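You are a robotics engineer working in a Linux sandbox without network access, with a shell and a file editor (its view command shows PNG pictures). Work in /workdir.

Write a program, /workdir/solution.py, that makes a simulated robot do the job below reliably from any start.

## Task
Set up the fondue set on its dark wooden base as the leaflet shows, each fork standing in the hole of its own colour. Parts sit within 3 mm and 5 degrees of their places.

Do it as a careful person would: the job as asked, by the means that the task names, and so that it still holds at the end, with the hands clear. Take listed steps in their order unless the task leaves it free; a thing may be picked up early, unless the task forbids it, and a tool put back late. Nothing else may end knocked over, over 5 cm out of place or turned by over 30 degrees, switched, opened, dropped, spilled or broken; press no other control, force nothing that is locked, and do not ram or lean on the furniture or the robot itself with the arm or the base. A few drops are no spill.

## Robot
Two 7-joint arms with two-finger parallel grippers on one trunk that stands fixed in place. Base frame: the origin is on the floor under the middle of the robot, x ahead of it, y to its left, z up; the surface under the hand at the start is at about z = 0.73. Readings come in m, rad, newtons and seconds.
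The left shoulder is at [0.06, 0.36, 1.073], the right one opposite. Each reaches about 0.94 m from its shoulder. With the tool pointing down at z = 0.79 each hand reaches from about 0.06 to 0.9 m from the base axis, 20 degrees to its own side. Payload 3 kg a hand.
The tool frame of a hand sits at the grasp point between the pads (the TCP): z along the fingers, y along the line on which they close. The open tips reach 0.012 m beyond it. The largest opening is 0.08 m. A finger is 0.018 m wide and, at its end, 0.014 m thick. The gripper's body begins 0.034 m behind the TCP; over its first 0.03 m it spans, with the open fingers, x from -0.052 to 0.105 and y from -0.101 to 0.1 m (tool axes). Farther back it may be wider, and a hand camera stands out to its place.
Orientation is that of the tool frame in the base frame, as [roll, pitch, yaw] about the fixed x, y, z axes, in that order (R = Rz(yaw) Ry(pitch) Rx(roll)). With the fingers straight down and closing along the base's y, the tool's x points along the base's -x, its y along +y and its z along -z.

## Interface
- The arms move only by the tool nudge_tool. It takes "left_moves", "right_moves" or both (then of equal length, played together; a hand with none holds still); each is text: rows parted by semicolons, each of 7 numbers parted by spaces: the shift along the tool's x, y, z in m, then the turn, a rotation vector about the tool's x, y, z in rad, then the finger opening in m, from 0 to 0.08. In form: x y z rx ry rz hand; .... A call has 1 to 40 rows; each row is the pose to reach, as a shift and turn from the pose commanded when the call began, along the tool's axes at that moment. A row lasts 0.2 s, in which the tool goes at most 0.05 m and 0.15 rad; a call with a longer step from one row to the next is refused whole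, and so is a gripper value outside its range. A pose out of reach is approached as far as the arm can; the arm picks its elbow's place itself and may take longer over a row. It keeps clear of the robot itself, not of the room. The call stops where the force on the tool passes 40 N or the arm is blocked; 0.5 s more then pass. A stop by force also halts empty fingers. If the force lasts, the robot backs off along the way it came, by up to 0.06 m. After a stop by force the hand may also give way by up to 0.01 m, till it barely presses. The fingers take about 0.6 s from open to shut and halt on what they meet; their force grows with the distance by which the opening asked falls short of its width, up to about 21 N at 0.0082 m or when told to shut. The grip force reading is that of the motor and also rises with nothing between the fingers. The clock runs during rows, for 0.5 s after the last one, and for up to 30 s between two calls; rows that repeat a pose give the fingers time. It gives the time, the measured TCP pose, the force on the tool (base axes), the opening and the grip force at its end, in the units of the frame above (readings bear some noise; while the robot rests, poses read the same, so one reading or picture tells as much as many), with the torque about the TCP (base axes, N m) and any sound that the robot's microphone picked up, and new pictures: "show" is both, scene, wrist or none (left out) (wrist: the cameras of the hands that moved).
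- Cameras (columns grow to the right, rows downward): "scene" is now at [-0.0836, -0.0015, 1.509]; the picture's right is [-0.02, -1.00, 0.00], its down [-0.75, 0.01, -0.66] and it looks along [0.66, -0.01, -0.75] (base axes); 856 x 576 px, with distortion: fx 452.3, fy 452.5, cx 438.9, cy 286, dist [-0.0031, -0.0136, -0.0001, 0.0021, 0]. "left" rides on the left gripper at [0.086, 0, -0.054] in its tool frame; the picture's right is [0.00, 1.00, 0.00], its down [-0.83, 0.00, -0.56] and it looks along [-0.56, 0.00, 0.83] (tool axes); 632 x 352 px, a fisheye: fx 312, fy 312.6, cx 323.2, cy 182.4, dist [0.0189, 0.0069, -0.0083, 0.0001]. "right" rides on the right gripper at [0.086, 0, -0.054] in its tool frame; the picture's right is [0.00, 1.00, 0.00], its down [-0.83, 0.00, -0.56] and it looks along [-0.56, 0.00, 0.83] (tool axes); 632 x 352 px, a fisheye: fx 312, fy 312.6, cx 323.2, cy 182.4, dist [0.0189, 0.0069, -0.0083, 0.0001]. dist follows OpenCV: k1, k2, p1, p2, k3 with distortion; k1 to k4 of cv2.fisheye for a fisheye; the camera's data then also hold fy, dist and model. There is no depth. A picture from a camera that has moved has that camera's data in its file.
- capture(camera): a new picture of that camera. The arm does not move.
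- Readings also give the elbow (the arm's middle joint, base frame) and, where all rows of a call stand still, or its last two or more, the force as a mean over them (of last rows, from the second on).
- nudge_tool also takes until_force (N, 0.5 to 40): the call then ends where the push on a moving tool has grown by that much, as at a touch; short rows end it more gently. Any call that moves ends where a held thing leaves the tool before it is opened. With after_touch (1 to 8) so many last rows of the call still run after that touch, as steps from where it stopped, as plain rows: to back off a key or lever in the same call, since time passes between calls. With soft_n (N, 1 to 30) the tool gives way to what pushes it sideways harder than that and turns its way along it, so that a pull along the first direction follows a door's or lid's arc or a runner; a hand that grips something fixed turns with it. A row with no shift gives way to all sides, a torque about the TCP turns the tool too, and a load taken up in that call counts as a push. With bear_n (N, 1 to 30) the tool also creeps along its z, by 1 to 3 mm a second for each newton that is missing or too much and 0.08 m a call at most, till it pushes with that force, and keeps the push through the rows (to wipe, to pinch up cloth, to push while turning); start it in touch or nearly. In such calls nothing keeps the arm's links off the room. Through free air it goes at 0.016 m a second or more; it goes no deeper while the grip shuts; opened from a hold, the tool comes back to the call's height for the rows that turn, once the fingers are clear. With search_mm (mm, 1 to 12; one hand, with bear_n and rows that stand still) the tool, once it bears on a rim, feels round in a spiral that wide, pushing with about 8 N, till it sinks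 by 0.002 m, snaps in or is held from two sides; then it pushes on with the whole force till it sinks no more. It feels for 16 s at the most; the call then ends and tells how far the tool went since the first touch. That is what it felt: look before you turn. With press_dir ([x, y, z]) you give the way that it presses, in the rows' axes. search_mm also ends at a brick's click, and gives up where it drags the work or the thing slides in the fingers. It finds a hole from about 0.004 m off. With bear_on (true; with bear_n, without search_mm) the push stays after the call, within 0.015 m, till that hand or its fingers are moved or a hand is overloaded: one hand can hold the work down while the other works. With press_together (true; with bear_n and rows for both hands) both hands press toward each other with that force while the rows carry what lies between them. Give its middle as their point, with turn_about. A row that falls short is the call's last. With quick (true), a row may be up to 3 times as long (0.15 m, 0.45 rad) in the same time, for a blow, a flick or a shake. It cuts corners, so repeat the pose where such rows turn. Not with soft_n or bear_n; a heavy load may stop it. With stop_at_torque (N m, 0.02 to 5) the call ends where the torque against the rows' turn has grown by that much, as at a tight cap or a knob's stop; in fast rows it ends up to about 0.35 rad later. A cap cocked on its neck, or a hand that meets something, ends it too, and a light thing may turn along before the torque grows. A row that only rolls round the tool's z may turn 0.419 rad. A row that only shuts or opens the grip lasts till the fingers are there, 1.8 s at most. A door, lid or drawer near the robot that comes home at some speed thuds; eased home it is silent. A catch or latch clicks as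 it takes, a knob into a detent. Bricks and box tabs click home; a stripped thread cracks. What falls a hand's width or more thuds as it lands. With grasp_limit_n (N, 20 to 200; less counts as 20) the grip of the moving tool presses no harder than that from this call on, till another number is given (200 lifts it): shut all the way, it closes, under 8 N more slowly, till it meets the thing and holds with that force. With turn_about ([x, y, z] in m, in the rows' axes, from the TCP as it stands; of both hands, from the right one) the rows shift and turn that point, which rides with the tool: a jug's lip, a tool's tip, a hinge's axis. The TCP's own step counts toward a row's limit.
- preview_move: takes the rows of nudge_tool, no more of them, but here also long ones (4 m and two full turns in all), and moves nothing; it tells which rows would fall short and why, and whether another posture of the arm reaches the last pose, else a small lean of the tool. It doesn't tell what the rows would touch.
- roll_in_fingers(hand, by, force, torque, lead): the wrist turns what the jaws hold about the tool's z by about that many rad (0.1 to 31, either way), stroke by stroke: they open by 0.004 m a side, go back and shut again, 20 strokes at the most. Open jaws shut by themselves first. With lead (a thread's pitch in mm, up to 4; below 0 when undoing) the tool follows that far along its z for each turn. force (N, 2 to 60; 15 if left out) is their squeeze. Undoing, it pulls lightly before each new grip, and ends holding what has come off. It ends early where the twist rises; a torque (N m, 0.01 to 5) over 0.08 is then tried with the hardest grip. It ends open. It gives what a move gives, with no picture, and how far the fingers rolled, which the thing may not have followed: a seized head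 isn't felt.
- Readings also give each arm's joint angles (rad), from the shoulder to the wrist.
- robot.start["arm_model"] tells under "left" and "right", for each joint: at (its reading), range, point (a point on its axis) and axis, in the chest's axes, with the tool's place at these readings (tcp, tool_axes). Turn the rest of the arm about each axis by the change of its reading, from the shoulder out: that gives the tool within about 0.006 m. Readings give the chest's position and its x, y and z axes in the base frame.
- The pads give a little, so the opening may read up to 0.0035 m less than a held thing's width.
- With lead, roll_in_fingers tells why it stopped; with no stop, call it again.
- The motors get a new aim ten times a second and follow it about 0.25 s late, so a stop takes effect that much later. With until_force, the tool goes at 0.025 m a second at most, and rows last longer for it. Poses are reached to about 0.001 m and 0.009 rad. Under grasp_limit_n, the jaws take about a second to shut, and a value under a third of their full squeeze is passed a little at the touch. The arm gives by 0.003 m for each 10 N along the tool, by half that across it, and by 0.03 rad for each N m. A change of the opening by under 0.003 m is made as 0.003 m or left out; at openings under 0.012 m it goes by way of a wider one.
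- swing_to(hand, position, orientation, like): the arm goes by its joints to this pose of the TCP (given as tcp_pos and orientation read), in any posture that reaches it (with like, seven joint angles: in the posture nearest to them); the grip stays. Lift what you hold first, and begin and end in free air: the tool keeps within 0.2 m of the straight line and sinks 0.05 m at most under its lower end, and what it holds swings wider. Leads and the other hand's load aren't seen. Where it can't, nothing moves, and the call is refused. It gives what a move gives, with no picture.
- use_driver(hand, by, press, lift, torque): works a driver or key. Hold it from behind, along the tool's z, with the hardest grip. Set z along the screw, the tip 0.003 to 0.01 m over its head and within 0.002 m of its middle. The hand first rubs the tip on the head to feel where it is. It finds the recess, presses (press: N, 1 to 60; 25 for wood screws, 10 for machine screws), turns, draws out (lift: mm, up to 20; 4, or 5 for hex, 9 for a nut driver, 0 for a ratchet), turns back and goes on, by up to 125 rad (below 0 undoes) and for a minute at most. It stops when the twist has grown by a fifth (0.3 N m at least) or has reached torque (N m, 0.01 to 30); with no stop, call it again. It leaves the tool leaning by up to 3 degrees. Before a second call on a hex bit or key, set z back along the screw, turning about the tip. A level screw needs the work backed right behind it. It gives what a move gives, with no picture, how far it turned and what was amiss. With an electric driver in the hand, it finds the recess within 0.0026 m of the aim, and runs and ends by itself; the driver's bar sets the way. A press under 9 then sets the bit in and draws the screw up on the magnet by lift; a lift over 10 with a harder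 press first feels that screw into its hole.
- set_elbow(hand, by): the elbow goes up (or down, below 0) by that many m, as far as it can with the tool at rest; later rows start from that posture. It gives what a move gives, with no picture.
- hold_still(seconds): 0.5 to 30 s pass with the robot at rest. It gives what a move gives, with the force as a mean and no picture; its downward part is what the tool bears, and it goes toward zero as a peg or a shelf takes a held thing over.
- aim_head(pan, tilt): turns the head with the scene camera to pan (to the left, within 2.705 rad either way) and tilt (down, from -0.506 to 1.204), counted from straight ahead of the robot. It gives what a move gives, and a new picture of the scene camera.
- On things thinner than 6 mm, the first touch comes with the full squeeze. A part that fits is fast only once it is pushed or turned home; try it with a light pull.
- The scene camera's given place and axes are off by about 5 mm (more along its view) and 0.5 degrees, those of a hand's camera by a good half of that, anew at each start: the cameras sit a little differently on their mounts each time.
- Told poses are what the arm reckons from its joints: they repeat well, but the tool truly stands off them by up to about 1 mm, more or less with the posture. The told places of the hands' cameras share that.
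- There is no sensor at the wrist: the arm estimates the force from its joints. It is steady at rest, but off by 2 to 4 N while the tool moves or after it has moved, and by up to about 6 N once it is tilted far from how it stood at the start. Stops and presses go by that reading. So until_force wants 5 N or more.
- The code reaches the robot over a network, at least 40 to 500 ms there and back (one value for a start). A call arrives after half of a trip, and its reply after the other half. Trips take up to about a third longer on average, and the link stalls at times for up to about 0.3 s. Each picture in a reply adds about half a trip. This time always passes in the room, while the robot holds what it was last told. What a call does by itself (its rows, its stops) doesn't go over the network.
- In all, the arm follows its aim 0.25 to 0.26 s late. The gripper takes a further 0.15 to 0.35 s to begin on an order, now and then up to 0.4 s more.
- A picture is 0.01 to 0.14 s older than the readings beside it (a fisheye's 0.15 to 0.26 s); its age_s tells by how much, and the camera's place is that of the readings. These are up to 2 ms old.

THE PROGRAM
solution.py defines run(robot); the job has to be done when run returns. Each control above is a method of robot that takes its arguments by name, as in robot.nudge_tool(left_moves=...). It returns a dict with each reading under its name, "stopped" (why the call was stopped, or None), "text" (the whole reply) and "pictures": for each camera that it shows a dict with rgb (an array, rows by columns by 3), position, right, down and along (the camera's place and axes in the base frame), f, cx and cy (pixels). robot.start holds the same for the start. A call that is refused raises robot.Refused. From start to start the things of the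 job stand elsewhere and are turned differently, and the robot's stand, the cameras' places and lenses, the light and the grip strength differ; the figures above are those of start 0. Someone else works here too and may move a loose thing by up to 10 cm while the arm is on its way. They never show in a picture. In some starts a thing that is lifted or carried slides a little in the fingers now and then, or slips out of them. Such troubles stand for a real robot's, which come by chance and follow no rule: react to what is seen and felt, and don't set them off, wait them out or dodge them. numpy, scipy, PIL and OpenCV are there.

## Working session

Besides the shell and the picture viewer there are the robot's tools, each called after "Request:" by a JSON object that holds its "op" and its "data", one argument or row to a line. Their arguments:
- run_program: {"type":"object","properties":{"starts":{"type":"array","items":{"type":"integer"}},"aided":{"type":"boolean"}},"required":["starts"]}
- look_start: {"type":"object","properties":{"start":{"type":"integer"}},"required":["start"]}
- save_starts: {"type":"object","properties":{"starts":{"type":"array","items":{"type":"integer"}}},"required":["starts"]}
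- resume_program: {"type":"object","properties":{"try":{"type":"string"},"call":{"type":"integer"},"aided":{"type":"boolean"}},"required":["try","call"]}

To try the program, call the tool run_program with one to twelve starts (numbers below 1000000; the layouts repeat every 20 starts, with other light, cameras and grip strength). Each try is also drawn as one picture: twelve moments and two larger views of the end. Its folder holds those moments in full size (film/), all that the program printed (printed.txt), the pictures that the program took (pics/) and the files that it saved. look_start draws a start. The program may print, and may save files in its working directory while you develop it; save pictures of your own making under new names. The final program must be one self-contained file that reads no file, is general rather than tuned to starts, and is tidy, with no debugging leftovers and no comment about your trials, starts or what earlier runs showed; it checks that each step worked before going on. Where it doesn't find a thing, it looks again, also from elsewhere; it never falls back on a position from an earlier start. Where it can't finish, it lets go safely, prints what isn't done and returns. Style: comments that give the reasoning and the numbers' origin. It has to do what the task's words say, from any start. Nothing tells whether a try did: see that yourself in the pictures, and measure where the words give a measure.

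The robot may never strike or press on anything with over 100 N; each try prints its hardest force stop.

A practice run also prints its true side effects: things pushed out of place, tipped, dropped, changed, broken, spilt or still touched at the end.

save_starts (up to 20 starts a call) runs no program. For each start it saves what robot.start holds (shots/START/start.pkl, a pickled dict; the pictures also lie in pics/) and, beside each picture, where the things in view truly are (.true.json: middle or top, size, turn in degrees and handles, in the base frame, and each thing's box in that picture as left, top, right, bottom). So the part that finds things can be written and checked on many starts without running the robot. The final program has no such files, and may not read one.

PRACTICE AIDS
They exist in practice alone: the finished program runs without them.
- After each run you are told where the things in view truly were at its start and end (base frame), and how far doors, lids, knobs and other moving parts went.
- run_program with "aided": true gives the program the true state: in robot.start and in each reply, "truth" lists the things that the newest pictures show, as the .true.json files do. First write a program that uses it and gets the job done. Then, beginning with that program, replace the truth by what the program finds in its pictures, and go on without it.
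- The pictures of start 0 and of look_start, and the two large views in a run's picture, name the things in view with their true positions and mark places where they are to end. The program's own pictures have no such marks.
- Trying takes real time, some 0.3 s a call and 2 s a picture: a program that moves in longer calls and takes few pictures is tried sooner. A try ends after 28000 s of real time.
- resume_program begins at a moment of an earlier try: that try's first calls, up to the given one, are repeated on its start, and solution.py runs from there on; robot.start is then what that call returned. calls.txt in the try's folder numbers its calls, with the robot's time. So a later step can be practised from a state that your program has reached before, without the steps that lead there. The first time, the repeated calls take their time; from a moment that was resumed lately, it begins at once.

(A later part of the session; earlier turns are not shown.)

```bash
cd /workdir && sed -n 345,400p src/10_core.py; cat src/30_kit.py
```

```text
    a, b, c = left[rows, best], mid[rows, best], right[rows, best]
    offset = steps[best] + 0.5 * np.clip(0.5 * (a - c) / (a - 2 * b + c - 1e-9), -0.5, 0.5)
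    return pixels + offset[:, None] * normals, np.clip((peaks[rows, best] - 0.04) / 0.12, 0, 1)


class Fit:
    """A fitted pose, the share of its visible edges that were found in place (support), and
    the share that was visible."""

    def __init__(self, pose, support, in_view):
        self.pose, self.support, self.in_view = pose, support, in_view


class Guess:
    """A pose and how far it may be off: three shifts and three turns (0 for what is known), in
    the axes and about the origin of `frame`, which is the pose itself if left out."""

    def __init__(self, pose, sigma, frame=None):
        self.frame = frame or pose
        self.relative = self.frame.inv() @ pose
        self.sigma = np.asarray(sigma, float)
        self.free = np.flatnonzero(self.sigma)

    def at(self, x):
        return self.frame.stepped(x) @ self.relative

    def oddness(self, x):
        return np.sum((x[..., self.free] / self.sigma[self.free]) ** 2, -1)


def refine(views, outline, guess, x=None, reaches=(4, 2.5, 2, 1.5)):
    """Moves a model from guess.at(x) until its edges lie on those of the pictures.

    outline(eye) gives the model's edges in its own frame for a camera at `eye` in that frame.
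    """
    x = np.zeros(6) if x is None else x.copy()
    free, sigma = guess.free, guess.sigma[guess.free]
    for reach in reaches:
        pose, matches, weights, shares = guess.at(x), [], [], []
        for view in views:
            edges, normals, share = edges_in_sight(view, outline, pose)
            found, weight = match_edges(view, view.project(pose(edges.points)), normals,
                                        edges.contrast, reach)
            matches.append((view, edges.points, found, normals))
            weights.append(weight)
            shares.append(share)

        def misses(x):
            pose = guess.at(x)
            return np.concatenate([np.sum((view.project(pose(points)) - found) * normals, 1)
                                   for view, points, found, normals in matches])

        weight, miss = np.concatenate(weights), misses(x)
        slopes = np.column_stack([(misses(x + 1e-5 * np.eye(6)[i]) - miss) / 1e-5 for i in free])
        step = np.zeros(len(free))
        for scale in (reach / 2, reach / 3, reach / 4, reach / 4):


# ---------------------------------------------------------------------------------------------
# The kit. Sizes were measured in close views and by touch. Each part's frame has its origin in
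# the middle of its underside and z along its axis; the base's x runs along its length.
# ---------------------------------------------------------------------------------------------

DECK, BLOCK_TOP, BOARD_THICKNESS = 0.020, 0.045, 0.009
FORK_HOLES = np.array([[x, y, BLOCK_TOP] for x in (-0.127, 0.127) for y in (0.05, 0.0, -0.05)])
LEG_HOLES = np.array([0.059 * heading(a) + DECK * Z for a in np.radians([90, 210, 330])])
PAINT_RADIUS, FORK_HOLE_RADIUS, LEG_HOLE_RADIUS, RECESS_RADIUS = 0.013, 0.006, 0.0041, 0.029
# Against the wood, brass has less blue for its green, the red enamel less green for its red, and
# paper more blue for its red.
GOLD_INSIDE, RED_INSIDE, PALE_INSIDE = unit([[0, -0.6, 1], [-0.5, 1, 0.3], [0.4, 0, -1]])
FINE = 0.002                    # spacing of the points that fill the height map

# The base lies in a nest of battens on the parts board, which also bears the racks and rails.
BOARD = ((-0.42, -0.093, -BOARD_THICKNESS), (0.42, 0.217, 0.0))
BLOCKS = (((-0.145, -0.075, 0), (-0.109, 0.075, BLOCK_TOP)),
          ((0.109, -0.075, 0), (0.145, 0.075, BLOCK_TOP)))
FORK_RACK = ((0.167, 0.139, 0), (0.413, 0.165, 0.030))
LEG_RACK = ((-0.158, 0.149, 0), (-0.032, 0.175, 0.011))
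FIXTURES = Solid(boxes=[
    BOARD, *BLOCKS, FORK_RACK, LEG_RACK, ((-0.145, -0.075, 0), (0.145, 0.075, DECK)),
    ((-0.155, -0.085, 0), (0.155, 0.085, 0.006)),
    ((-0.369, -0.088, 0), (-0.361, 0.052, 0.008)), ((-0.299, -0.088, 0), (-0.291, 0.052, 0.008))])
FIXTURE_SURFACE = FIXTURES.points(FINE)
FORK_SLOTS = np.array([[0.185 + 0.042 * i, 0.152, 0.0] for i in range(6)])
LEG_SLOTS = np.array([[-0.05 - 0.045 * i, 0.162, 0.003] for i in range(3)])

BASE_MARKS = Edges.join(
    [circle(PAINT_RADIUS, BLOCK_TOP, BRIGHT_INSIDE, 24, hole) for hole in FORK_HOLES]
    + [circle(FORK_HOLE_RADIUS, BLOCK_TOP, DARK_INSIDE, 16, hole) for hole in FORK_HOLES]
    + [circle(LEG_HOLE_RADIUS, DECK, DARK_INSIDE, 16, hole) for hole in LEG_HOLES])


def base_marks(eye):
    """The paint rings and holes, which give the base's pose finely from close by."""
    return BASE_MARKS


def base_outline(eye):
    """What shows of the base and its board from afar; it tells their two ends apart."""
    return Edges.join([BASE_MARKS, box_outline(*BOARD, eye, ANY, 0.02)]
                      + [box_outline(*block, eye, DARK_INSIDE, 0.01) for block in BLOCKS])


# The leaflet is a sheet that leans back on two ribs and a foot plate; y points to its reader.
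LEAFLET_HALF, LEAFLET_DEPTH, LEAFLET_HEIGHT, LEAFLET_RIDGE = 0.21, 0.0965, 0.265, -0.0575
LEAFLET = Solid(boxes=[
    ((-LEAFLET_HALF, np.interp(z, (0, LEAFLET_HEIGHT), (-LEAFLET_DEPTH, LEAFLET_RIDGE - 0.004)), z),
     (LEAFLET_HALF, np.interp(z, (0, LEAFLET_HEIGHT), (LEAFLET_DEPTH, LEAFLET_RIDGE)),
      z + LEAFLET_HEIGHT / 20)) for z in np.arange(20) * LEAFLET_HEIGHT / 20])
LEAFLET_SURFACE = LEAFLET.points(FINE)


def leaflet_outline(eye):
    """The sheet's top and sides, and its foot (from the front) or the plate's (from behind)."""
    top, front, back = (np.array([0, y, z]) for y, z in (
        (LEAFLET_RIDGE, LEAFLET_HEIGHT), (LEAFLET_DEPTH, 0), (-LEAFLET_DEPTH, 0.002)))
    side, from_behind = LEAFLET_HALF * X, eye[1] < 0
    foot = back if from_behind else front
    pieces = [line(top - side, top + side, Z, PALE_INSIDE, 40),
              line(foot - side, foot + side, -Z, PALE_INSIDE, 40)]
    for end in (side, -side):
        pieces.append(line(top + end, front + end, end, PALE_INSIDE, 20))
        pieces.append(line(back + end, front + end, end, PALE_INSIDE, 12 * from_behind))
    return Edges.join(pieces)


GREY = (0.6, 1.5)               # blue over red of a colourless thing in any light; wood has 0.5


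class Kind(Solid):
    """A sort of part: its shape, its look and how it is held."""

    shape = ()                  # tubes, and boxes if any
    circles = ()                # (radius, height) of those that show from afar
    patch = ()                  # (radius, height) of circles on which its colour is read
    blueness = (0.0, np.inf)    # the range of its blue as a share of its red
    stands_at = 0.0             # how far over the board it is laid out
    period = 0.0                # the turn after which it looks and fits the same; 0 if round
    grip_radius = 0.0           # where the TCP stands: 0 on the axis, else astride a wall
    grip_height = 0.0
    grip_width = 0.0
    opening = FULL_OPENING
    most_lean = np.radians(45)
    over_flange = False         # whether the finger tips stand just above a part of it
    sink = 0.0                  # how far it goes into what holds it

    def __init__(self):
        super().__init__(*self.shape)
        self.name = type(self).__name__.lower()
        self.surface, self.skin = self.points(FINE), self.points(0.008)
        self.height, self.radius = self.surface[:, 2].max(), self.tubes[:, 1].max()
        self.patch_points = np.concatenate([ring_points(r, z, 24) for r, z in self.patch])

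    def edges(self, eye):
        raise NotImplementedError

    def outline(self, eye):
        """The part's edges that it doesn't hide itself, for a camera at `eye`."""
        edges = Edges.join(self.edges(eye))
        return edges.only(~self.hides(edges.points, eye))

    def shows(self, view, fit):
        """Whether a fit is one of this part, by its edges and by its colour."""
        if fit.support < 0.45 or fit.in_view < 0.25:
            return False
        colours = view.colours(fit.pose(self.patch_points))
        if len(colours) == 0:
            return True
        red, _, blue = np.median(colours, 0) + 1
        return self.blueness[0] < blue / red < self.blueness[1]

    def grips(self):
        """Tool poses in the part's frame; turned about the part's axis they give all others."""
        grips = []
        for lean in np.radians(np.arange(-45, 46, 7.5)):
            # A leaning finger's corner reaches lower than its tip.
            rise = (0.009 * abs(np.sin(lean)) + 0.012 * (np.cos(lean) - 1)) * self.over_flange
            grips += [Pose((0, y, self.grip_height + rise), tool_turn(0, lean))
                      for y in {self.grip_radius, -self.grip_radius}
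                      if abs(lean) < self.most_lean + 1e-6]
        return grips

    def can_grip(self, p, R):
        return np.ones(p.shape[:-1], bool)


class Cup(Kind):
    shape = ([(0.025, 0.028, 0.0, 0.036), (0.0, 0.025, 0.0, 0.003)],)
    circles = ((0.025, 0.036), (0.028, 0.036))
    patch, blueness = ((0.008, 0.0355), (0.016, 0.0355)), GREY
    grip_height, grip_width, opening, sink = 0.030, 0.056, 0.076, 0.012

    def edges(self, eye):
        # The polished wall mirrors the wood around it; only the bright lip stands out.
        return [circle(0.025, 0.0356, DARK_INSIDE, 64), circle(0.028, 0.0349, BRIGHT_INSIDE, 64)]


class Crown(Kind):
    shape = ([(0.0, 0.024, 0.0, 0.006), (0.0, 0.029, 0.006, 0.010), (0.0105, 0.0145, 0.010, 0.024)],)
    circles = ((0.029, 0.009), (0.0105, 0.024))
    patch, blueness = ((0.017, 0.010), (0.026, 0.010)), (0.0, 0.72)
    period = np.pi / 6
    grip_height, grip_width, opening, sink = 0.0245, 0.029, 0.052, 0.006
    most_lean, over_flange = np.radians(30), True
    DOTS = Edges.join([circle(0.0025, 0.010, DARK_INSIDE, 8, 0.022 * heading(a))
                       for a in np.radians(np.arange(0, 360, 30))])

    def edges(self, eye):
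        return [rim(0.0288, 0.009, 1, 1, eye, GOLD_INSIDE), rim(0.0288, 0.0067, 1, -1, eye, GOLD_INSIDE),
                circle(0.01075, 0.0235, DARK_INSIDE, 32), self.DOTS]


class Leg(Kind):
    shape = ([(0.0, 0.00375, 0.0, 0.087), (0.0, 0.0073, 0.008, 0.079)],)
    patch = ((0.0073, 0.03), (0.0073, 0.055))
    grip_height, grip_width, opening, sink = 0.069, 0.0146, 0.030, 0.008

    def edges(self, eye):
        return [flanks(0.0073, 0.010, 0.077, eye, DARK_INSIDE, 24),
                rim(0.0073, 0.008, 1, -1, eye, DARK_INSIDE, count=32),
                rim(0.0073, 0.079, 1, 1, eye, DARK_INSIDE, ANY, count=32)]


class Ring(Kind):
    shape = ([(0.047, 0.071, 0.0, 0.009)],)
    circles = ((0.071, 0.006), (0.047, 0.006))
    patch, blueness = ((0.052, 0.009), (0.066, 0.009)), GREY
    stands_at = 0.008
    period = 2 * np.pi / 3
    grip_radius, grip_height, grip_width, opening, sink = 0.059, 0.009, 0.0245, 0.044, 0.008
    most_lean = np.radians(22.5)
    HOLES = Edges.join([circle(0.0045, 0.009, ANY, 20, hole) for hole in LEG_HOLES])

    def edges(self, eye):
        return [rim(r, z, wall, face, eye, DARK_INSIDE, count=72)
                for r, wall in ((0.071, 1), (0.047, -1))
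                for z, face in ((0.0086, 1), (0.0005, -1))] + [self.HOLES]

    def can_grip(self, p, R):
        """Between the holes, so that the pins come up clear of the fingers."""
        return np.linalg.norm(p[..., None, :2] - LEG_HOLES[:, :2], axis=-1).min(-1) > 0.02


class Pot(Kind):
    shape = ([(0.0715, 0.075, 0.005, 0.079), (0.0, 0.0715, 0.0, 0.009)],
             [((-0.0194, 0.070, 0.0565), (0.0194, 0.092, 0.0652)),
              ((-0.0194, -0.092, 0.0565), (0.0194, -0.070, 0.0652))])
    circles = ((0.0715, 0.079), (0.075, 0.079))
    patch, blueness = ((0.04, 0.079), (0.06, 0.079)), GREY
    period = np.pi
    grip_radius, grip_height, grip_width, opening, sink = 0.0733, 0.068, 0.005, 0.030, 0.005
    most_lean = np.radians(22.5)

    def edges(self, eye):
        # The glossy wall mirrors the wood, so only the lip and the handles are used.
        handles = Edges.join([box_outline(*box, eye, RED_INSIDE, 0.0015, 0.0032) for box in self.boxes])
        return [circle(0.0715, 0.0785, -RED_INSIDE, 160),
                handles.only(np.abs(handles.points[:, 1]) > 0.078)]

    def can_grip(self, p, R):
        """Beside the handles."""
        return np.abs(p[..., 0]) > 0.034


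class Collar(Kind):
    shape = ([(0.040, 0.070, 0.0, 0.005), (0.040, 0.076, 0.005, 0.008), (0.040, 0.043, 0.008, 0.024)],)
    circles = ((0.076, 0.007), (0.040, 0.024))
    patch, blueness = ((0.055, 0.008), (0.069, 0.008)), GREY
    grip_radius, grip_height, grip_width, opening, sink = 0.0415, 0.0225, 0.0035, 0.026, 0.005
    most_lean, over_flange = np.radians(22.5), True

    def edges(self, eye):
        return [rim(0.076, 0.008, 1, 1, eye, count=96), rim(0.076, 0.006, 1, -1, eye, count=96),
                rim(0.043, 0.0235, 1, 1, eye, crease=ANY), circle(0.0399, 0.0235)]


class Fork(Kind):
    shape = ([(0.0, 0.0053, 0.0, 0.088), (0.0, 0.002, 0.088, 0.165)],
             [((-0.004, -0.001, 0.165), (0.004, 0.001, 0.194))])
    patch = ((0.0053, 0.05), (0.0053, 0.075))
    period = np.pi
    grip_height, grip_width, opening, sink = 0.177, 0.008, 0.022, 0.030

    def edges(self, eye):
        tines = [flanks(0.001, 0.174, 0.192, eye - x * X, count=6).placed(Pose(x * X))
                 for x in (-0.003, 0.003)]
        return [flanks(0.0053, 0.003, 0.085, eye, count=24), rim(0.0053, 0.0, 1, -1, eye, count=24),
                rim(0.0053, 0.088, 1, 1, eye, count=24), flanks(0.002, 0.1, 0.16, eye, count=14),
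                Edges.join(tines)]

    def can_grip(self, p, R):
        """Across both tines, which keeps it from turning."""
        return np.abs(R[..., 0, 1]) > 0.999


CUP, CROWN, LEG, RING, POT, COLLAR, FORK = Cup(), Crown(), Leg(), Ring(), Pot(), Collar(), Fork()
```

```bash
cd /workdir && cat src/40_table.py src/50_moves.py dev/lib.py dev/t_plan.py dev/t_wrist.py
```

```text
# ---------------------------------------------------------------------------------------------
# Finding things, and what is known of the table
# ---------------------------------------------------------------------------------------------

TABLE_LEVEL = 0.73              # as given; the base's fit then tells it more finely


def slopes(view, z):
    """The picture redrawn on the height map's cells, as if all that it shows lay at height z:
    for each colour, the slope of its logarithm, as a complex number."""
    pixels = view.project(HeightMap.places(z))
    shade = np.log(view.read(pixels) + 25)
    return (cv2.Sobel(shade, -1, 0, 1) + 1j * cv2.Sobel(shade, -1, 1, 0)) * view.frames(pixels)[..., None]


def peaks(scores, count):
    """The cells of the highest peaks that stand at least 2 cm apart."""
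    cells = np.argwhere((scores >= cv2.dilate(scores, np.ones((17, 17)))) & (scores > 0))
    return [tuple(cell) for cell in cells[np.argsort(-scores[tuple(cells.T)])[:count]]]


def cell_place(cell, z):
    return np.append(HeightMap.ORIGIN + np.multiply(cell, HeightMap.CELL), z)


def roundness(view, circles, level):
    """For each cell, how well the picture's edges run round it on these circles (radius, height
    over `level`)."""
    votes = 0
    for radius, z in circles:
        slope = slopes(view, level + z)
        # Squaring a slope doubles its angle, so it counts the same whichever side is lighter.
        edges = np.sum(slope ** 2, -1) / (np.sum(np.abs(slope) ** 2, -1) + 0.5)
        offsets = grid(*[(radius + 0.008, HeightMap.CELL)] * 2) @ [1, 1j]
        band = np.exp(-0.5 * ((np.abs(offsets) - radius) / 0.002) ** 2)
        ring = band / band.sum() * np.exp(2j * np.angle(offsets))
        votes += (cv2.filter2D(edges.real.astype(np.float32), -1, ring.real)
                  + cv2.filter2D(edges.imag.astype(np.float32), -1, ring.imag))
    return votes


def base_guesses(view):
    """Poses at which six round marks lie like the base's paint rings."""
    level = TABLE_LEVEL + BOARD_THICKNESS
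    marks = roundness(view, [(PAINT_RADIUS, BLOCK_TOP), (FORK_HOLE_RADIUS, BLOCK_TOP)], level)
    marks = cv2.dilate(marks, np.ones((3, 3)))
    yaws, scores = np.radians(np.arange(0, 180, 2)), []
    for yaw in yaws:
        steps = np.round(FORK_HOLES @ rot(yaw * Z).T / HeightMap.CELL).astype(int)[:, :2]
        scores.append(sum(np.roll(marks, -step, (0, 1)) for step in steps))
    scores = np.array(scores)
    return [upright(cell_place(cell, level), yaws[np.argmax(scores[:, cell[0], cell[1]])] + end)
            for cell in peaks(scores.max(0), 3) for end in (0, np.pi)]


def find_base(view):
    """The best fit of base and board anywhere in a picture from afar."""
    return max((search([view], base_outline, Guess(pose, [0.006, 0.006, 0.006, 0, 0, 0.02]))
                for pose in base_guesses(view)), key=lambda fit: fit.support)


def find_leaflet(view, base):
    """The leaflet stands along the side of the board that bears the racks, facing it."""
    side = BOARD[1][1] + LEAFLET_DEPTH + 0.01
    guesses = [Guess(base @ upright((x, side, -BOARD_THICKNESS), np.pi), [0.04, 0.02, 0, 0, 0, 0.05])
               for x in np.linspace(-0.3, 0.3, 7)]
    return max((search([view], leaflet_outline, guess) for guess in guesses),
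               key=lambda fit: fit.support * fit.in_view).pose


def fit_loose(view, kind, pose, shift, tilt):
    """Fits a part that stands near `pose`, turned any way about its axis."""
    def guess(pose, sigma):
        # The top is what shows best, so a tilt is counted about that.
        return Guess(pose, sigma, pose @ Pose(kind.height * Z))

    def agreement(pose):
        edges, normals, _ = edges_in_sight(view, kind.outline, pose)
        score = score_edges(view, view.project(pose(edges.points)), normals, edges.contrast, 2)
        return (score - 0.2) * len(normals)

    fit = search([view], kind.outline, guess(pose, [shift, shift, 0.004, tilt, tilt, 0]))
    if kind.period:
        turned = max((fit.pose @ upright((0, 0, 0), share * kind.period)
                      for share in np.linspace(-0.5, 0.5, 41)), key=agreement)
        fit = search([view], kind.outline, guess(turned, [0.002, 0.002, 0.002, 0.03, 0.03, 0.04]))
    return fit


def hue(colours):
    """Where colours (..., 3) lie on the colour wheel, as unit vectors."""
    return unit(colours @ np.array([[1, -0.5, -0.5], [0, 0.866, -0.866]]).T)


class Part:
    """One part. Its pose is in the base's frame, and None while it is held or not found."""

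    def __init__(self, kind, pose=None):
        self.kind, self.pose = kind, pose
        self.name = kind.name
        self.seat = None

    @property
    def seated(self):
        """Whether it was last seen in its seat, with a third to spare of the 3 mm and 5 degrees
        that the job allows."""
        if self.pose is None or self.seat is None:
            return False
        off = self.seat.inv() @ self.pose
        turn = wrap(off.yaw, self.kind.period) if self.kind.period else 0
        return (np.linalg.norm(off(self.kind.height / 2 * Z) - self.kind.height / 2 * Z) < 0.002
                and np.hypot(off.tilt, turn) < np.radians(3.3))


class Table:
    """The base's pose, and all else relative to it, so that a better look at the base sets the
    rest right as well."""

    def __init__(self, base, leaflet):
        self.base, self.leaflet = base, base.inv() @ leaflet
        self.parts = []
        self.clutter = np.zeros((0, 3))

    def of(self, kind):
        return [part for part in self.parts if part.kind is kind]

    def standing(self, but=None):
        return [part for part in self.parts if part.pose is not None and part is not but]

    def screens(self, but=None):
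        return [(self.base, FIXTURES), (self.base @ self.leaflet, LEAFLET)] + [
            (self.base @ part.pose, part.kind) for part in self.standing(but)]

    def heights(self, but=None):
        """The map of all that is known, with a second one of the clutter."""
        heights, clutter = (HeightMap(self.base.p[2] - BOARD_THICKNESS) for _ in range(2))
        heights.add(self.base(np.concatenate(
            [FIXTURE_SURFACE, self.leaflet(LEAFLET_SURFACE)]
            + [part.pose(part.kind.surface) for part in self.standing(but)])))
        clutter.add(self.base(self.clutter))
        heights.clutter = clutter
        return heights

    def note_clutter(self, view):
        """Clear edges round the board that no known thing explains are taken as the rims of
        other things, up to 45 mm high. The wood's grain stays under the threshold."""
        level = self.base.p[2] - BOARD_THICKNESS
        floor = HeightMap.places(level)
        local = self.base.inv()(floor)[..., :2]
        outside = np.max(np.maximum(BOARD[0][:2] - local, local - BOARD[1][:2]), -1)
        bare = (outside > 0) & (outside < 0.25)
        bare[bare] = view.behind(self.screens()).sees(floor[bare])
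        bare = cv2.erode(bare.astype(np.uint8), np.ones((9, 9))) > 0
        rims = floor[bare & (np.sum(np.abs(slopes(view, level)) ** 2, -1) > 0.5)]
        sight = view.pose.p - rims
        self.clutter = self.base.inv()(np.concatenate(
            [rims + z * sight / sight[:, 2:] for z in (0.015, 0.03, 0.045)]))

    def is_free(self, part, pose):
        """Whether the middle of a part at this pose would be outside all that is known."""
        middle = pose(part.kind.height / 2 * Z)
        in_leaflet = np.all(np.abs(self.leaflet.inv()(middle)[:2]) < (LEAFLET_HALF, LEAFLET_DEPTH))
        in_base = np.all(np.abs(middle[:2]) < BLOCKS[1][1][:2])
        return not (in_leaflet or in_base or any(
            np.linalg.norm((other.pose.p - middle)[:2]) < max(other.kind.radius, part.kind.radius)
            for other in self.standing(part)))

    def find(self, view, part):
        """Searches the whole picture for a round part; notes its pose and tells if it is there."""
        kind, view = part.kind, view.behind(self.screens(part))
        level, best = self.base.p[2] + kind.stands_at, None
        for cell in peaks(roundness(view, kind.circles, level), 8):
            pose = upright(cell_place(cell, level))
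            if self.is_free(part, self.base.inv() @ pose):
                fit = fit_loose(view, kind, pose, 0.004, 0.12)
                if kind.shows(view, fit) and (best is None or fit.support > best.support):
                    best = fit
        if best:
            part.pose = self.base.inv() @ best.pose
        return best is not None


# ---------------------------------------------------------------------------------------------
# Choosing grips, viewpoints and routes
# ---------------------------------------------------------------------------------------------

TURNS = np.radians(np.arange(0, 360, 7.5))
STAND_OFF = 0.07                # from here, over its grip, the camera sees the whole of a part


def stack(poses):
    return np.array([pose.p for pose in poses]), np.array([pose.R for pose in poses])


class Grips:
    """All grips on a kind of part at one pose, by style and by turn about its axis: whether
    they are possible for an arm (score over 0), and how good they are (merit)."""

    def __init__(self, arm, heights, kind, pose):
        self.arm, self.kind, self.pose = arm, kind, pose
        self.local = [[upright((0, 0, 0), turn) @ grip for turn in TURNS] for grip in kind.grips()]
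        p, R = (np.array(a) for a in zip(*map(stack, self.local)))
        self.allowed = kind.can_grip(p, R)
        p, R = pose(p), pose.R @ R
        posture = Posture(arm, p + STAND_OFF * pose.axis, R)
        self.score = np.minimum(arm.score(heights, p, R, kind.opening), posture.ease)
        # Best are an upright hand, a last joint near its middle, and fingers clear of clutter.
        tips = carried(fingers(kind.opening).points(0.007), p, R)
        amid_clutter = np.mean(tips[..., 2] < heights.clutter.within(0.005)[heights.cells(tips)], -1)
        self.merit = (0.15 * self.score - 0.25 * np.arccos(np.clip(-R[..., 2, 2], -1, 1))
                      - 0.03 * np.abs(posture.roll) - np.sqrt(amid_clutter))


class Transfer:
    """The best way for one arm to take a part from one pose to another with a single grip."""

    def __init__(self, source, target):
        kind, self.arm = source.kind, source.arm
        turn = TURNS[None, :] - TURNS[:, None]
        fits = np.abs(wrap(turn, kind.period)) < 1e-3 if kind.period else True
        score = np.minimum(source.score[:, :, None], target.score[:, None, :])
        score = np.where(source.allowed[:, :, None] & fits, score, -1)
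        merit = np.where(score > 0, score + source.merit[:, :, None] + target.merit[:, None, :], -9)
        best = style, i, j = np.unravel_index(np.argmax(merit), merit.shape)
        self.score, self.merit = score[best], merit[best]
        self.grip = source.local[style][i]
        self.target = target.pose @ upright((0, 0, 0), turn[i, j])


def plan_transfer(arms, heights, kind, source, target, stages):
    """A transfer straight to the target or, where no grip suits both ends well, to that one of
    the `stages` from which the best second one leads there."""
    def grips(pose):
        return [Grips(arm, heights, kind, pose) for arm in arms]

    def best(sources, targets):
        return max(map(Transfer, sources, targets), key=lambda transfer: transfer.merit)

    sources, targets = grips(source), grips(target)
    plan = best(sources, targets)
    # A second handling has its own risk, so it must gain a third of the ample room.
    worth = plan.score + 0.33
    for stage in stages:
        if worth > 0.6:
            break
        stops = grips(stage)
        first = best(sources, stops)
        if first.score > worth:
            second = best(grips(first.target), targets)
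            if second.score > worth:
                plan, worth = first, min(first.score, second.score)
    if plan.score <= 0:
        raise Trouble(f"no grip on the {kind.name} has room and reach")
    return plan


def plan_viewpoint(arms, heights, target, distance):
    """The arm and tool pose whose camera has a free view of a point from this distance."""
    R = np.array([tool_turn(yaw, lean) for yaw in TURNS[::2] for lean in np.radians([0, 15, 30])])
    along = R @ CAMERA_MOUNT.axis
    p = target - distance * along - R @ CAMERA_MOUNT.p
    sight = target - np.linspace(0.06, distance, 40)[:, None] * along[:, None]
    options = []
    for arm in arms:
        score = np.minimum(arm.score(heights, p, R, FULL_OPENING), heights.gap(sight, 0.01) / 0.01)
        merit = (score - 0.05 * np.abs(Posture(arm, p, R).roll) - 0.3 * along[:, 2]
                 - 0.3 * np.linalg.norm(p - arm.pose.p, axis=1))
        options += [(merit[i], arm, Pose(p[i], R[i])) for i in np.flatnonzero(score > 0.3)]
    return max(options, key=lambda option: option[0])[1:] if options else (None, None)


def turning(arm, start, goal):
    """The tool's orientation as a function of the share of the way, and the whole angle. The
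    lean and the turn about the vertical are blended apart, and the turn goes the way round
    that keeps the last joint within its range."""
    leans, yaws, rolls = [], [], []
    for pose in (start, goal):
        lean, away = swing(-Z, pose.axis), pose.p - arm.shoulder
        leans.append(rotvec(lean))
        yaws.append(Pose(R=lean.T @ pose.R @ DOWN).yaw)
        rolls.append(np.arctan2(away[1], away[0]) - arm.mirror * Posture(arm, pose.p, pose.R).roll)
    lean, turn = leans[1] - leans[0], rolls[1] - rolls[0]
    turn += wrap(yaws[1] - yaws[0] - turn)
    return (lambda t: rot(leans[0] + t * lean) @ rot((yaws[0] + t * turn) * Z) @ DOWN,
            abs(turn) + np.linalg.norm(lean))


def plan_route(arm, heights, goal, load=None):
    """Rows that take the tool up, across and down to `goal`, no higher than the things on the
    way demand, and round them where that is shorter. `load` is a held part's skin, in the tool
    frame."""
    start = arm.pose
    orientation, angle = turning(arm, start, goal)
    skin = np.concatenate([HAND_SKIN, fingers(arm.width).points(0.01)] + [load] * (load is not None))
    aside = unit(np.cross(Z, goal.p - start.p))
    corners = [(start.p + goal.p) / 2] + [start.p + share * (goal.p - start.p) + offset * aside
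                                          for share in (0.05, 0.5, 0.95)
                                          for offset in (-0.2, -0.13, -0.07, 0.07, 0.13, 0.2)]
    routes = []
    for corner in corners:
        way = np.array([start.p, corner, goal.p])
        lengths = np.cumsum([1e-9, *np.linalg.norm(np.diff(way, axis=0), axis=1)])
        t = np.linspace(0, 1, int(max(lengths[-1] / 0.012, angle / 0.06)) + 2)
        p = np.column_stack([np.interp(t * lengths[-1], lengths, c) for c in way.T])
        R = np.array([orientation(share) for share in t])
        body, wrist = carried(skin, p, R), Posture(arm, p, R).skin()
        lack = np.max([below - layer.gap(points, sideways) for layer, points, (sideways, below) in (
            (heights, body, AMPLE_UNDER_WAY), (heights.clutter, body, AMPLE_UNDER_WAY),
            (heights, wrist, AMPLE_WRIST))], 0)
        # Each point is as high as its neighbours need, and the way rises and falls just once.
        z = np.pad(p[:, 2] + np.maximum(lack, 0), 1, "edge")
        z = np.max([z[:-2], z[1:-1], z[2:]], 0)
        p[:, 2] = np.minimum(np.maximum.accumulate(z), np.maximum.accumulate(z[::-1])[::-1])
        ease = Posture(arm, p, R).ease.min()
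        cost = lengths[-1] + 3 * p[:, 2].max() - 0.2 * ease + 5 * (ease < -0.2)
        routes.append((cost, ease, [start, *map(Pose, p, R), goal]))
    _, ease, poses = min(routes, key=lambda route: route[0])
    if ease < -0.3:
        raise Trouble(f"the {arm.side} arm has no way there within its reach")
    # Rows of 25 mm or 0.12 rad are an easy pace, at which corners are cut by a few mm only.
    efforts = np.cumsum([0] + [max(np.linalg.norm(b.p - a.p) / 0.025, 1e-6,
                                   np.linalg.norm(rotvec(a.R.T @ b.R)) / 0.12)
                               for a, b in zip(poses, poses[1:])])
    marks = np.interp(np.linspace(0, efforts[-1], int(efforts[-1]) + 2)[1:-1], efforts,
                      np.arange(len(poses)))
    return [poses[int(mark)].toward(poses[int(mark) + 1], mark % 1) for mark in marks] + [goal]
import pickle,sys,glob,json,time
from PIL import Image,ImageDraw
for f in sorted(glob.glob('/workdir/src/*.py')): exec(compile(open(f).read(),f,'exec'))
np.set_printoptions(suppress=True,linewidth=200)
def mm(v,n=1): return np.round(np.asarray(v)*1e3,n)
def matched(v,outline,pose,reach=2):
    e,n,_=edges_in_sight(v,outline,pose); P=v.project(pose(e.points)); f,w=match_edges(v,P,n,e.contrast,reach); return e,P,n,f,w
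def overlay(v,items,size=600,pad=12,box=None):
    M=[matched(v,o,p) for o,p in items]; U=np.concatenate([m[1] for m in M]) if M else []
    if box is None:
        lo,hi=(U.min(0)-pad,U.max(0)+pad) if len(U) else (np.zeros(2),np.array(v.rgb.shape[1::-1])); c=(lo+hi)/2; h=(hi-lo).max()/2; box=[int(c[0]-h),int(c[1]-h),int(c[0]-h)+int(2*h),int(c[1]-h)+int(2*h)]
    k=size/(box[2]-box[0]); im=Image.fromarray(v.rgb.astype(np.uint8)).crop(box).resize((size,int(k*(box[3]-box[1]))),Image.BICUBIC); D=ImageDraw.Draw(im)
    r=1.3 if k>1.5 else .6
    for e,P,n,f,w in M:
        for u,o in zip(P,(w>0.3)&(np.abs(np.sum((f-P)*n,1))<1)): x,y=(u+.5-box[:2])*k; D.ellipse((x-r,y-r,x+r,y+r),fill=(0,255,0) if o else (255,0,255))
    return im.rotate(180) if v.fisheye else im
def sheet(ims,cols,out='/tmp/a.png',tags=None):
    w=max(i.width for i in ims);h=max(i.height for i in ims); W=Image.new('RGB',(w*cols,h*-(-len(ims)//cols)))
    for k,i in enumerate(ims):
        if tags: ImageDraw.Draw(i).text((3,3),str(tags[k]),fill=(255,255,0))
        W.paste(i,((k%cols)*w,(k//cols)*h))
    W.save(out)
class FakeRobot:
    def __init__(s,start): s.start=start
def start_of(n): return pickle.load(open(f'/workdir/shots/{n}/start.pkl','rb'))
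def truth_of(n):
    T=[]
    for c in ['scene','left','right']:
        for t in json.load(open(f'/workdir/shots/{n}/pics/000_{c}.true.json'))['things']:
            if not any(u['name']==t['name'] and u['centre']==t['centre'] for u in T): T.append(t)
    return T
NAMES={'burner cup':CUP,'burner crown':CROWN,'stand leg':LEG,'pot ring':RING,'cheese pot':POT,'splash collar':COLLAR,'fondue fork':FORK}
def piece_fit(obs,kind,fixed=()):
    """obs: (view,pose). Joint fit of a radial and axial offset per outline piece, poses free."""
    rows=[];n=len(kind.edges(Z)); J=[];r=[];W=[];cnt=np.zeros(n)
    for oi,(v,pose) in enumerate(obs):
        eye=pose.inv()(v.pose.p)
        for pi,pc in enumerate(kind.edges(eye)):
            pc=pc.only(~kind.hides(pc.points,eye)); e,P,nn,f,w=matched(v,lambda _:pc,pose,3)
            if not len(P): continue
            d=np.sum((f-P)*nn,1); j=np.zeros((len(P),2*n+6*len(obs))); s=lambda q:np.sum((v.project(q)-P)*nn,1)/1e-5
            j[:,2*pi]=s(pose(e.points+1e-5*unit(e.outward*[1,1,0]))); j[:,2*pi+1]=s(pose(e.points+1e-5*Z))
            for a in range(6): j[:,2*n+6*oi+a]=s(pose.stepped(1e-5*np.eye(6)[a])(e.points))
            J.append(j);r.append(d);W.append(w);cnt[pi]+=len(d); rows+= [pi]*len(d)
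    J=np.concatenate(J);r=np.concatenate(r);W=np.concatenate(W);rows=np.array(rows); x=np.zeros(J.shape[1])
    sg=np.r_[np.full(2*n,.002),np.tile([.003,.003,.003,.05,.05,.05],len(obs))]; sg[list(fixed)]=1e-6
    for sc in (2,1.5,1,.7,.5,.5):
        w=W/(1+((r-J@x)/sc)**2)**2; x=np.linalg.solve(J.T@(w[:,None]*J)+np.diag(sg**-2.),J.T@(w*r))
    for pi in range(n): m=rows==pi; print('   piece',pi,'out %+.2f z %+.2f'%tuple(x[2*pi:2*pi+2]*1e3),'n',m.sum(),'sup %.2f'%np.mean(W[m]*(np.abs(r-J@x)[m]<1)),'mad %.2f'%np.median(np.abs(r-J@x)[m]))
def true_base(n):
    T=truth_of(n%20)+truth_of(n%20+20); b=[t for t in T if t['name']=='pot ring'][0]
    return upright([*b['centre'][:2],0.739],np.radians(b['yaw']))@Pose([0.33,0.018,0])
def true_things(n):
    T=[]
    for t in truth_of(n%20)+truth_of(n%20+20):
        if not any(u['name']==t['name'] and np.linalg.norm(np.subtract(u['centre'],t['centre']))<.01 for u in T): T.append(t)
    return T
exec(open('/workdir/dev/lib.py').read())
def world(n):
    B=true_base(n); T=Table(B,B@upright([-.2,.327,-.009],np.pi))
    for t in true_things(n):
        k=NAMES.get(t['name'])
        if k and k.circles:
            R=rot(np.radians(t['yaw'])*Z)
            if t['tilt']>3: R=rot(B.R[:,0]*np.radians(t['tilt'])*(-1 if B.inv()(t['centre'])[1]>0.1 else 1))@R
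            T.parts.append(Part(k,B.inv()@Pose(np.array(t['centre'])-R[:,2]*k.height/2,R)))
    T.parts+=[Part(LEG,Pose(p)) for p in LEG_SLOTS]+[Part(FORK,Pose(p)) for p in FORK_SLOTS]
    return T
if __name__=='__main__':
  for n in eval(sys.argv[1]):
    T=world(n); st=start_of(n); arms=[Arm(FakeRobot(st),s) for s in('left','right')]; F=T.of(FORK); out=[]; t0=time.time()
    steps=[(T.of(CUP)[0],(0,0,.01)),(T.of(CROWN)[0],(0,0,.04))]+[(l,(*h[:2],.012)) for l,h in zip(T.of(LEG),LEG_HOLES[::-1])]+[(T.of(RING)[0],(0,0,.09)),(T.of(POT)[0],(0,0,.094)),(T.of(COLLAR)[0],(0,0,.168))]
    steps+=[(F[f],(*FORK_HOLES[h,:2],.015)) for f,h in ((1,1),(4,2),(5,0),(0,5),(3,4),(2,3))]
    for part,seat in steps:
        k=part.kind; seat=Pose(seat)
        for again in range(3):
            H=T.heights(part)
            stages=[T.base@Pose(p) for p in FORK_SLOTS if all(np.linalg.norm(f.pose.p-p)>.01 for f in F)] if k is FORK else [T.base@upright((.065,.165,0),a) for a in(0,.8,1.6,2.4)] if k is POT else []
            try: pl=plan_transfer(arms,H,k,T.base@part.pose,T.base@seat,stages)
            except Trouble as e: out.append(k.name+' NONE'); part.pose=seat; break
            pl.arm.pose=(T.base@part.pose@pl.grip).shifted(Z*(k.sink+.01)); pl.arm.width=k.grip_width
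            try:
                r=plan_route(pl.arm,H,(pl.target@pl.grip).shifted(Z*(k.sink+.016)),pl.grip.inv()(k.skin)); p,R=stack(r); top=(r[np.argmax(p[:,2])]@pl.grip.inv()).p[2]-.739
            except Trouble: top=9
            part.pose=T.base.inv()@pl.target; done=np.linalg.norm(part.pose.p-seat.p)<.001
            out.append('%s%s %s%.1f/%.0f/%.0f'%(k.name[:3],'' if done else '*',pl.arm.side[0].upper(),pl.score,np.degrees(np.arccos(-pl.grip.axis[2])),top*100))
            if done: break
    print(n,mm(T.base.p[:2],0),' '.join(out),'%.0fs'%(time.time()-t0),flush=True)
exec(open('/workdir/dev/lib.py').read())
ims=[]
for n in (0,38,27,16):
    st=start_of(n); v=View(st['pictures']['scene']); im=Image.fromarray(v.rgb.astype(np.uint8)).crop((0,0,856,300)).resize((1712,600),Image.BICUBIC); D=ImageDraw.Draw(im)
    for s in('left','right'):
        a=Arm(FakeRobot(st),s); P=Posture(a,a.pose.p,a.pose.R); m=st['arm_model'][s]
        if n==0: print(s,mm(P.wrist),mm(np.add(m['point'],st['chest position'])[4:]),np.round(m['axis'][4:],2),np.round(P.hinge,2),np.round(P.forearm,2),m['range'])
        def ring(c,ax,r,col):
            R=swing(Z,ax); U=(v.project(c+ring_points(r,0,40)@R.T)+.5)*2; D.line([tuple(u) for u in U]+[tuple(U[0])],fill=col)
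        for o,col in ((-.1,'red'),(-.05,'orange'),(0,'lime'),(.05,'cyan'),(.1,'blue')): ring(P.wrist+o*P.hinge,P.hinge,.05,col)
        for b in (.12,.24): ring(P.wrist-b*P.forearm,P.forearm,.056,'magenta')
    ims.append(im)
sheet(ims[:3],1)
```

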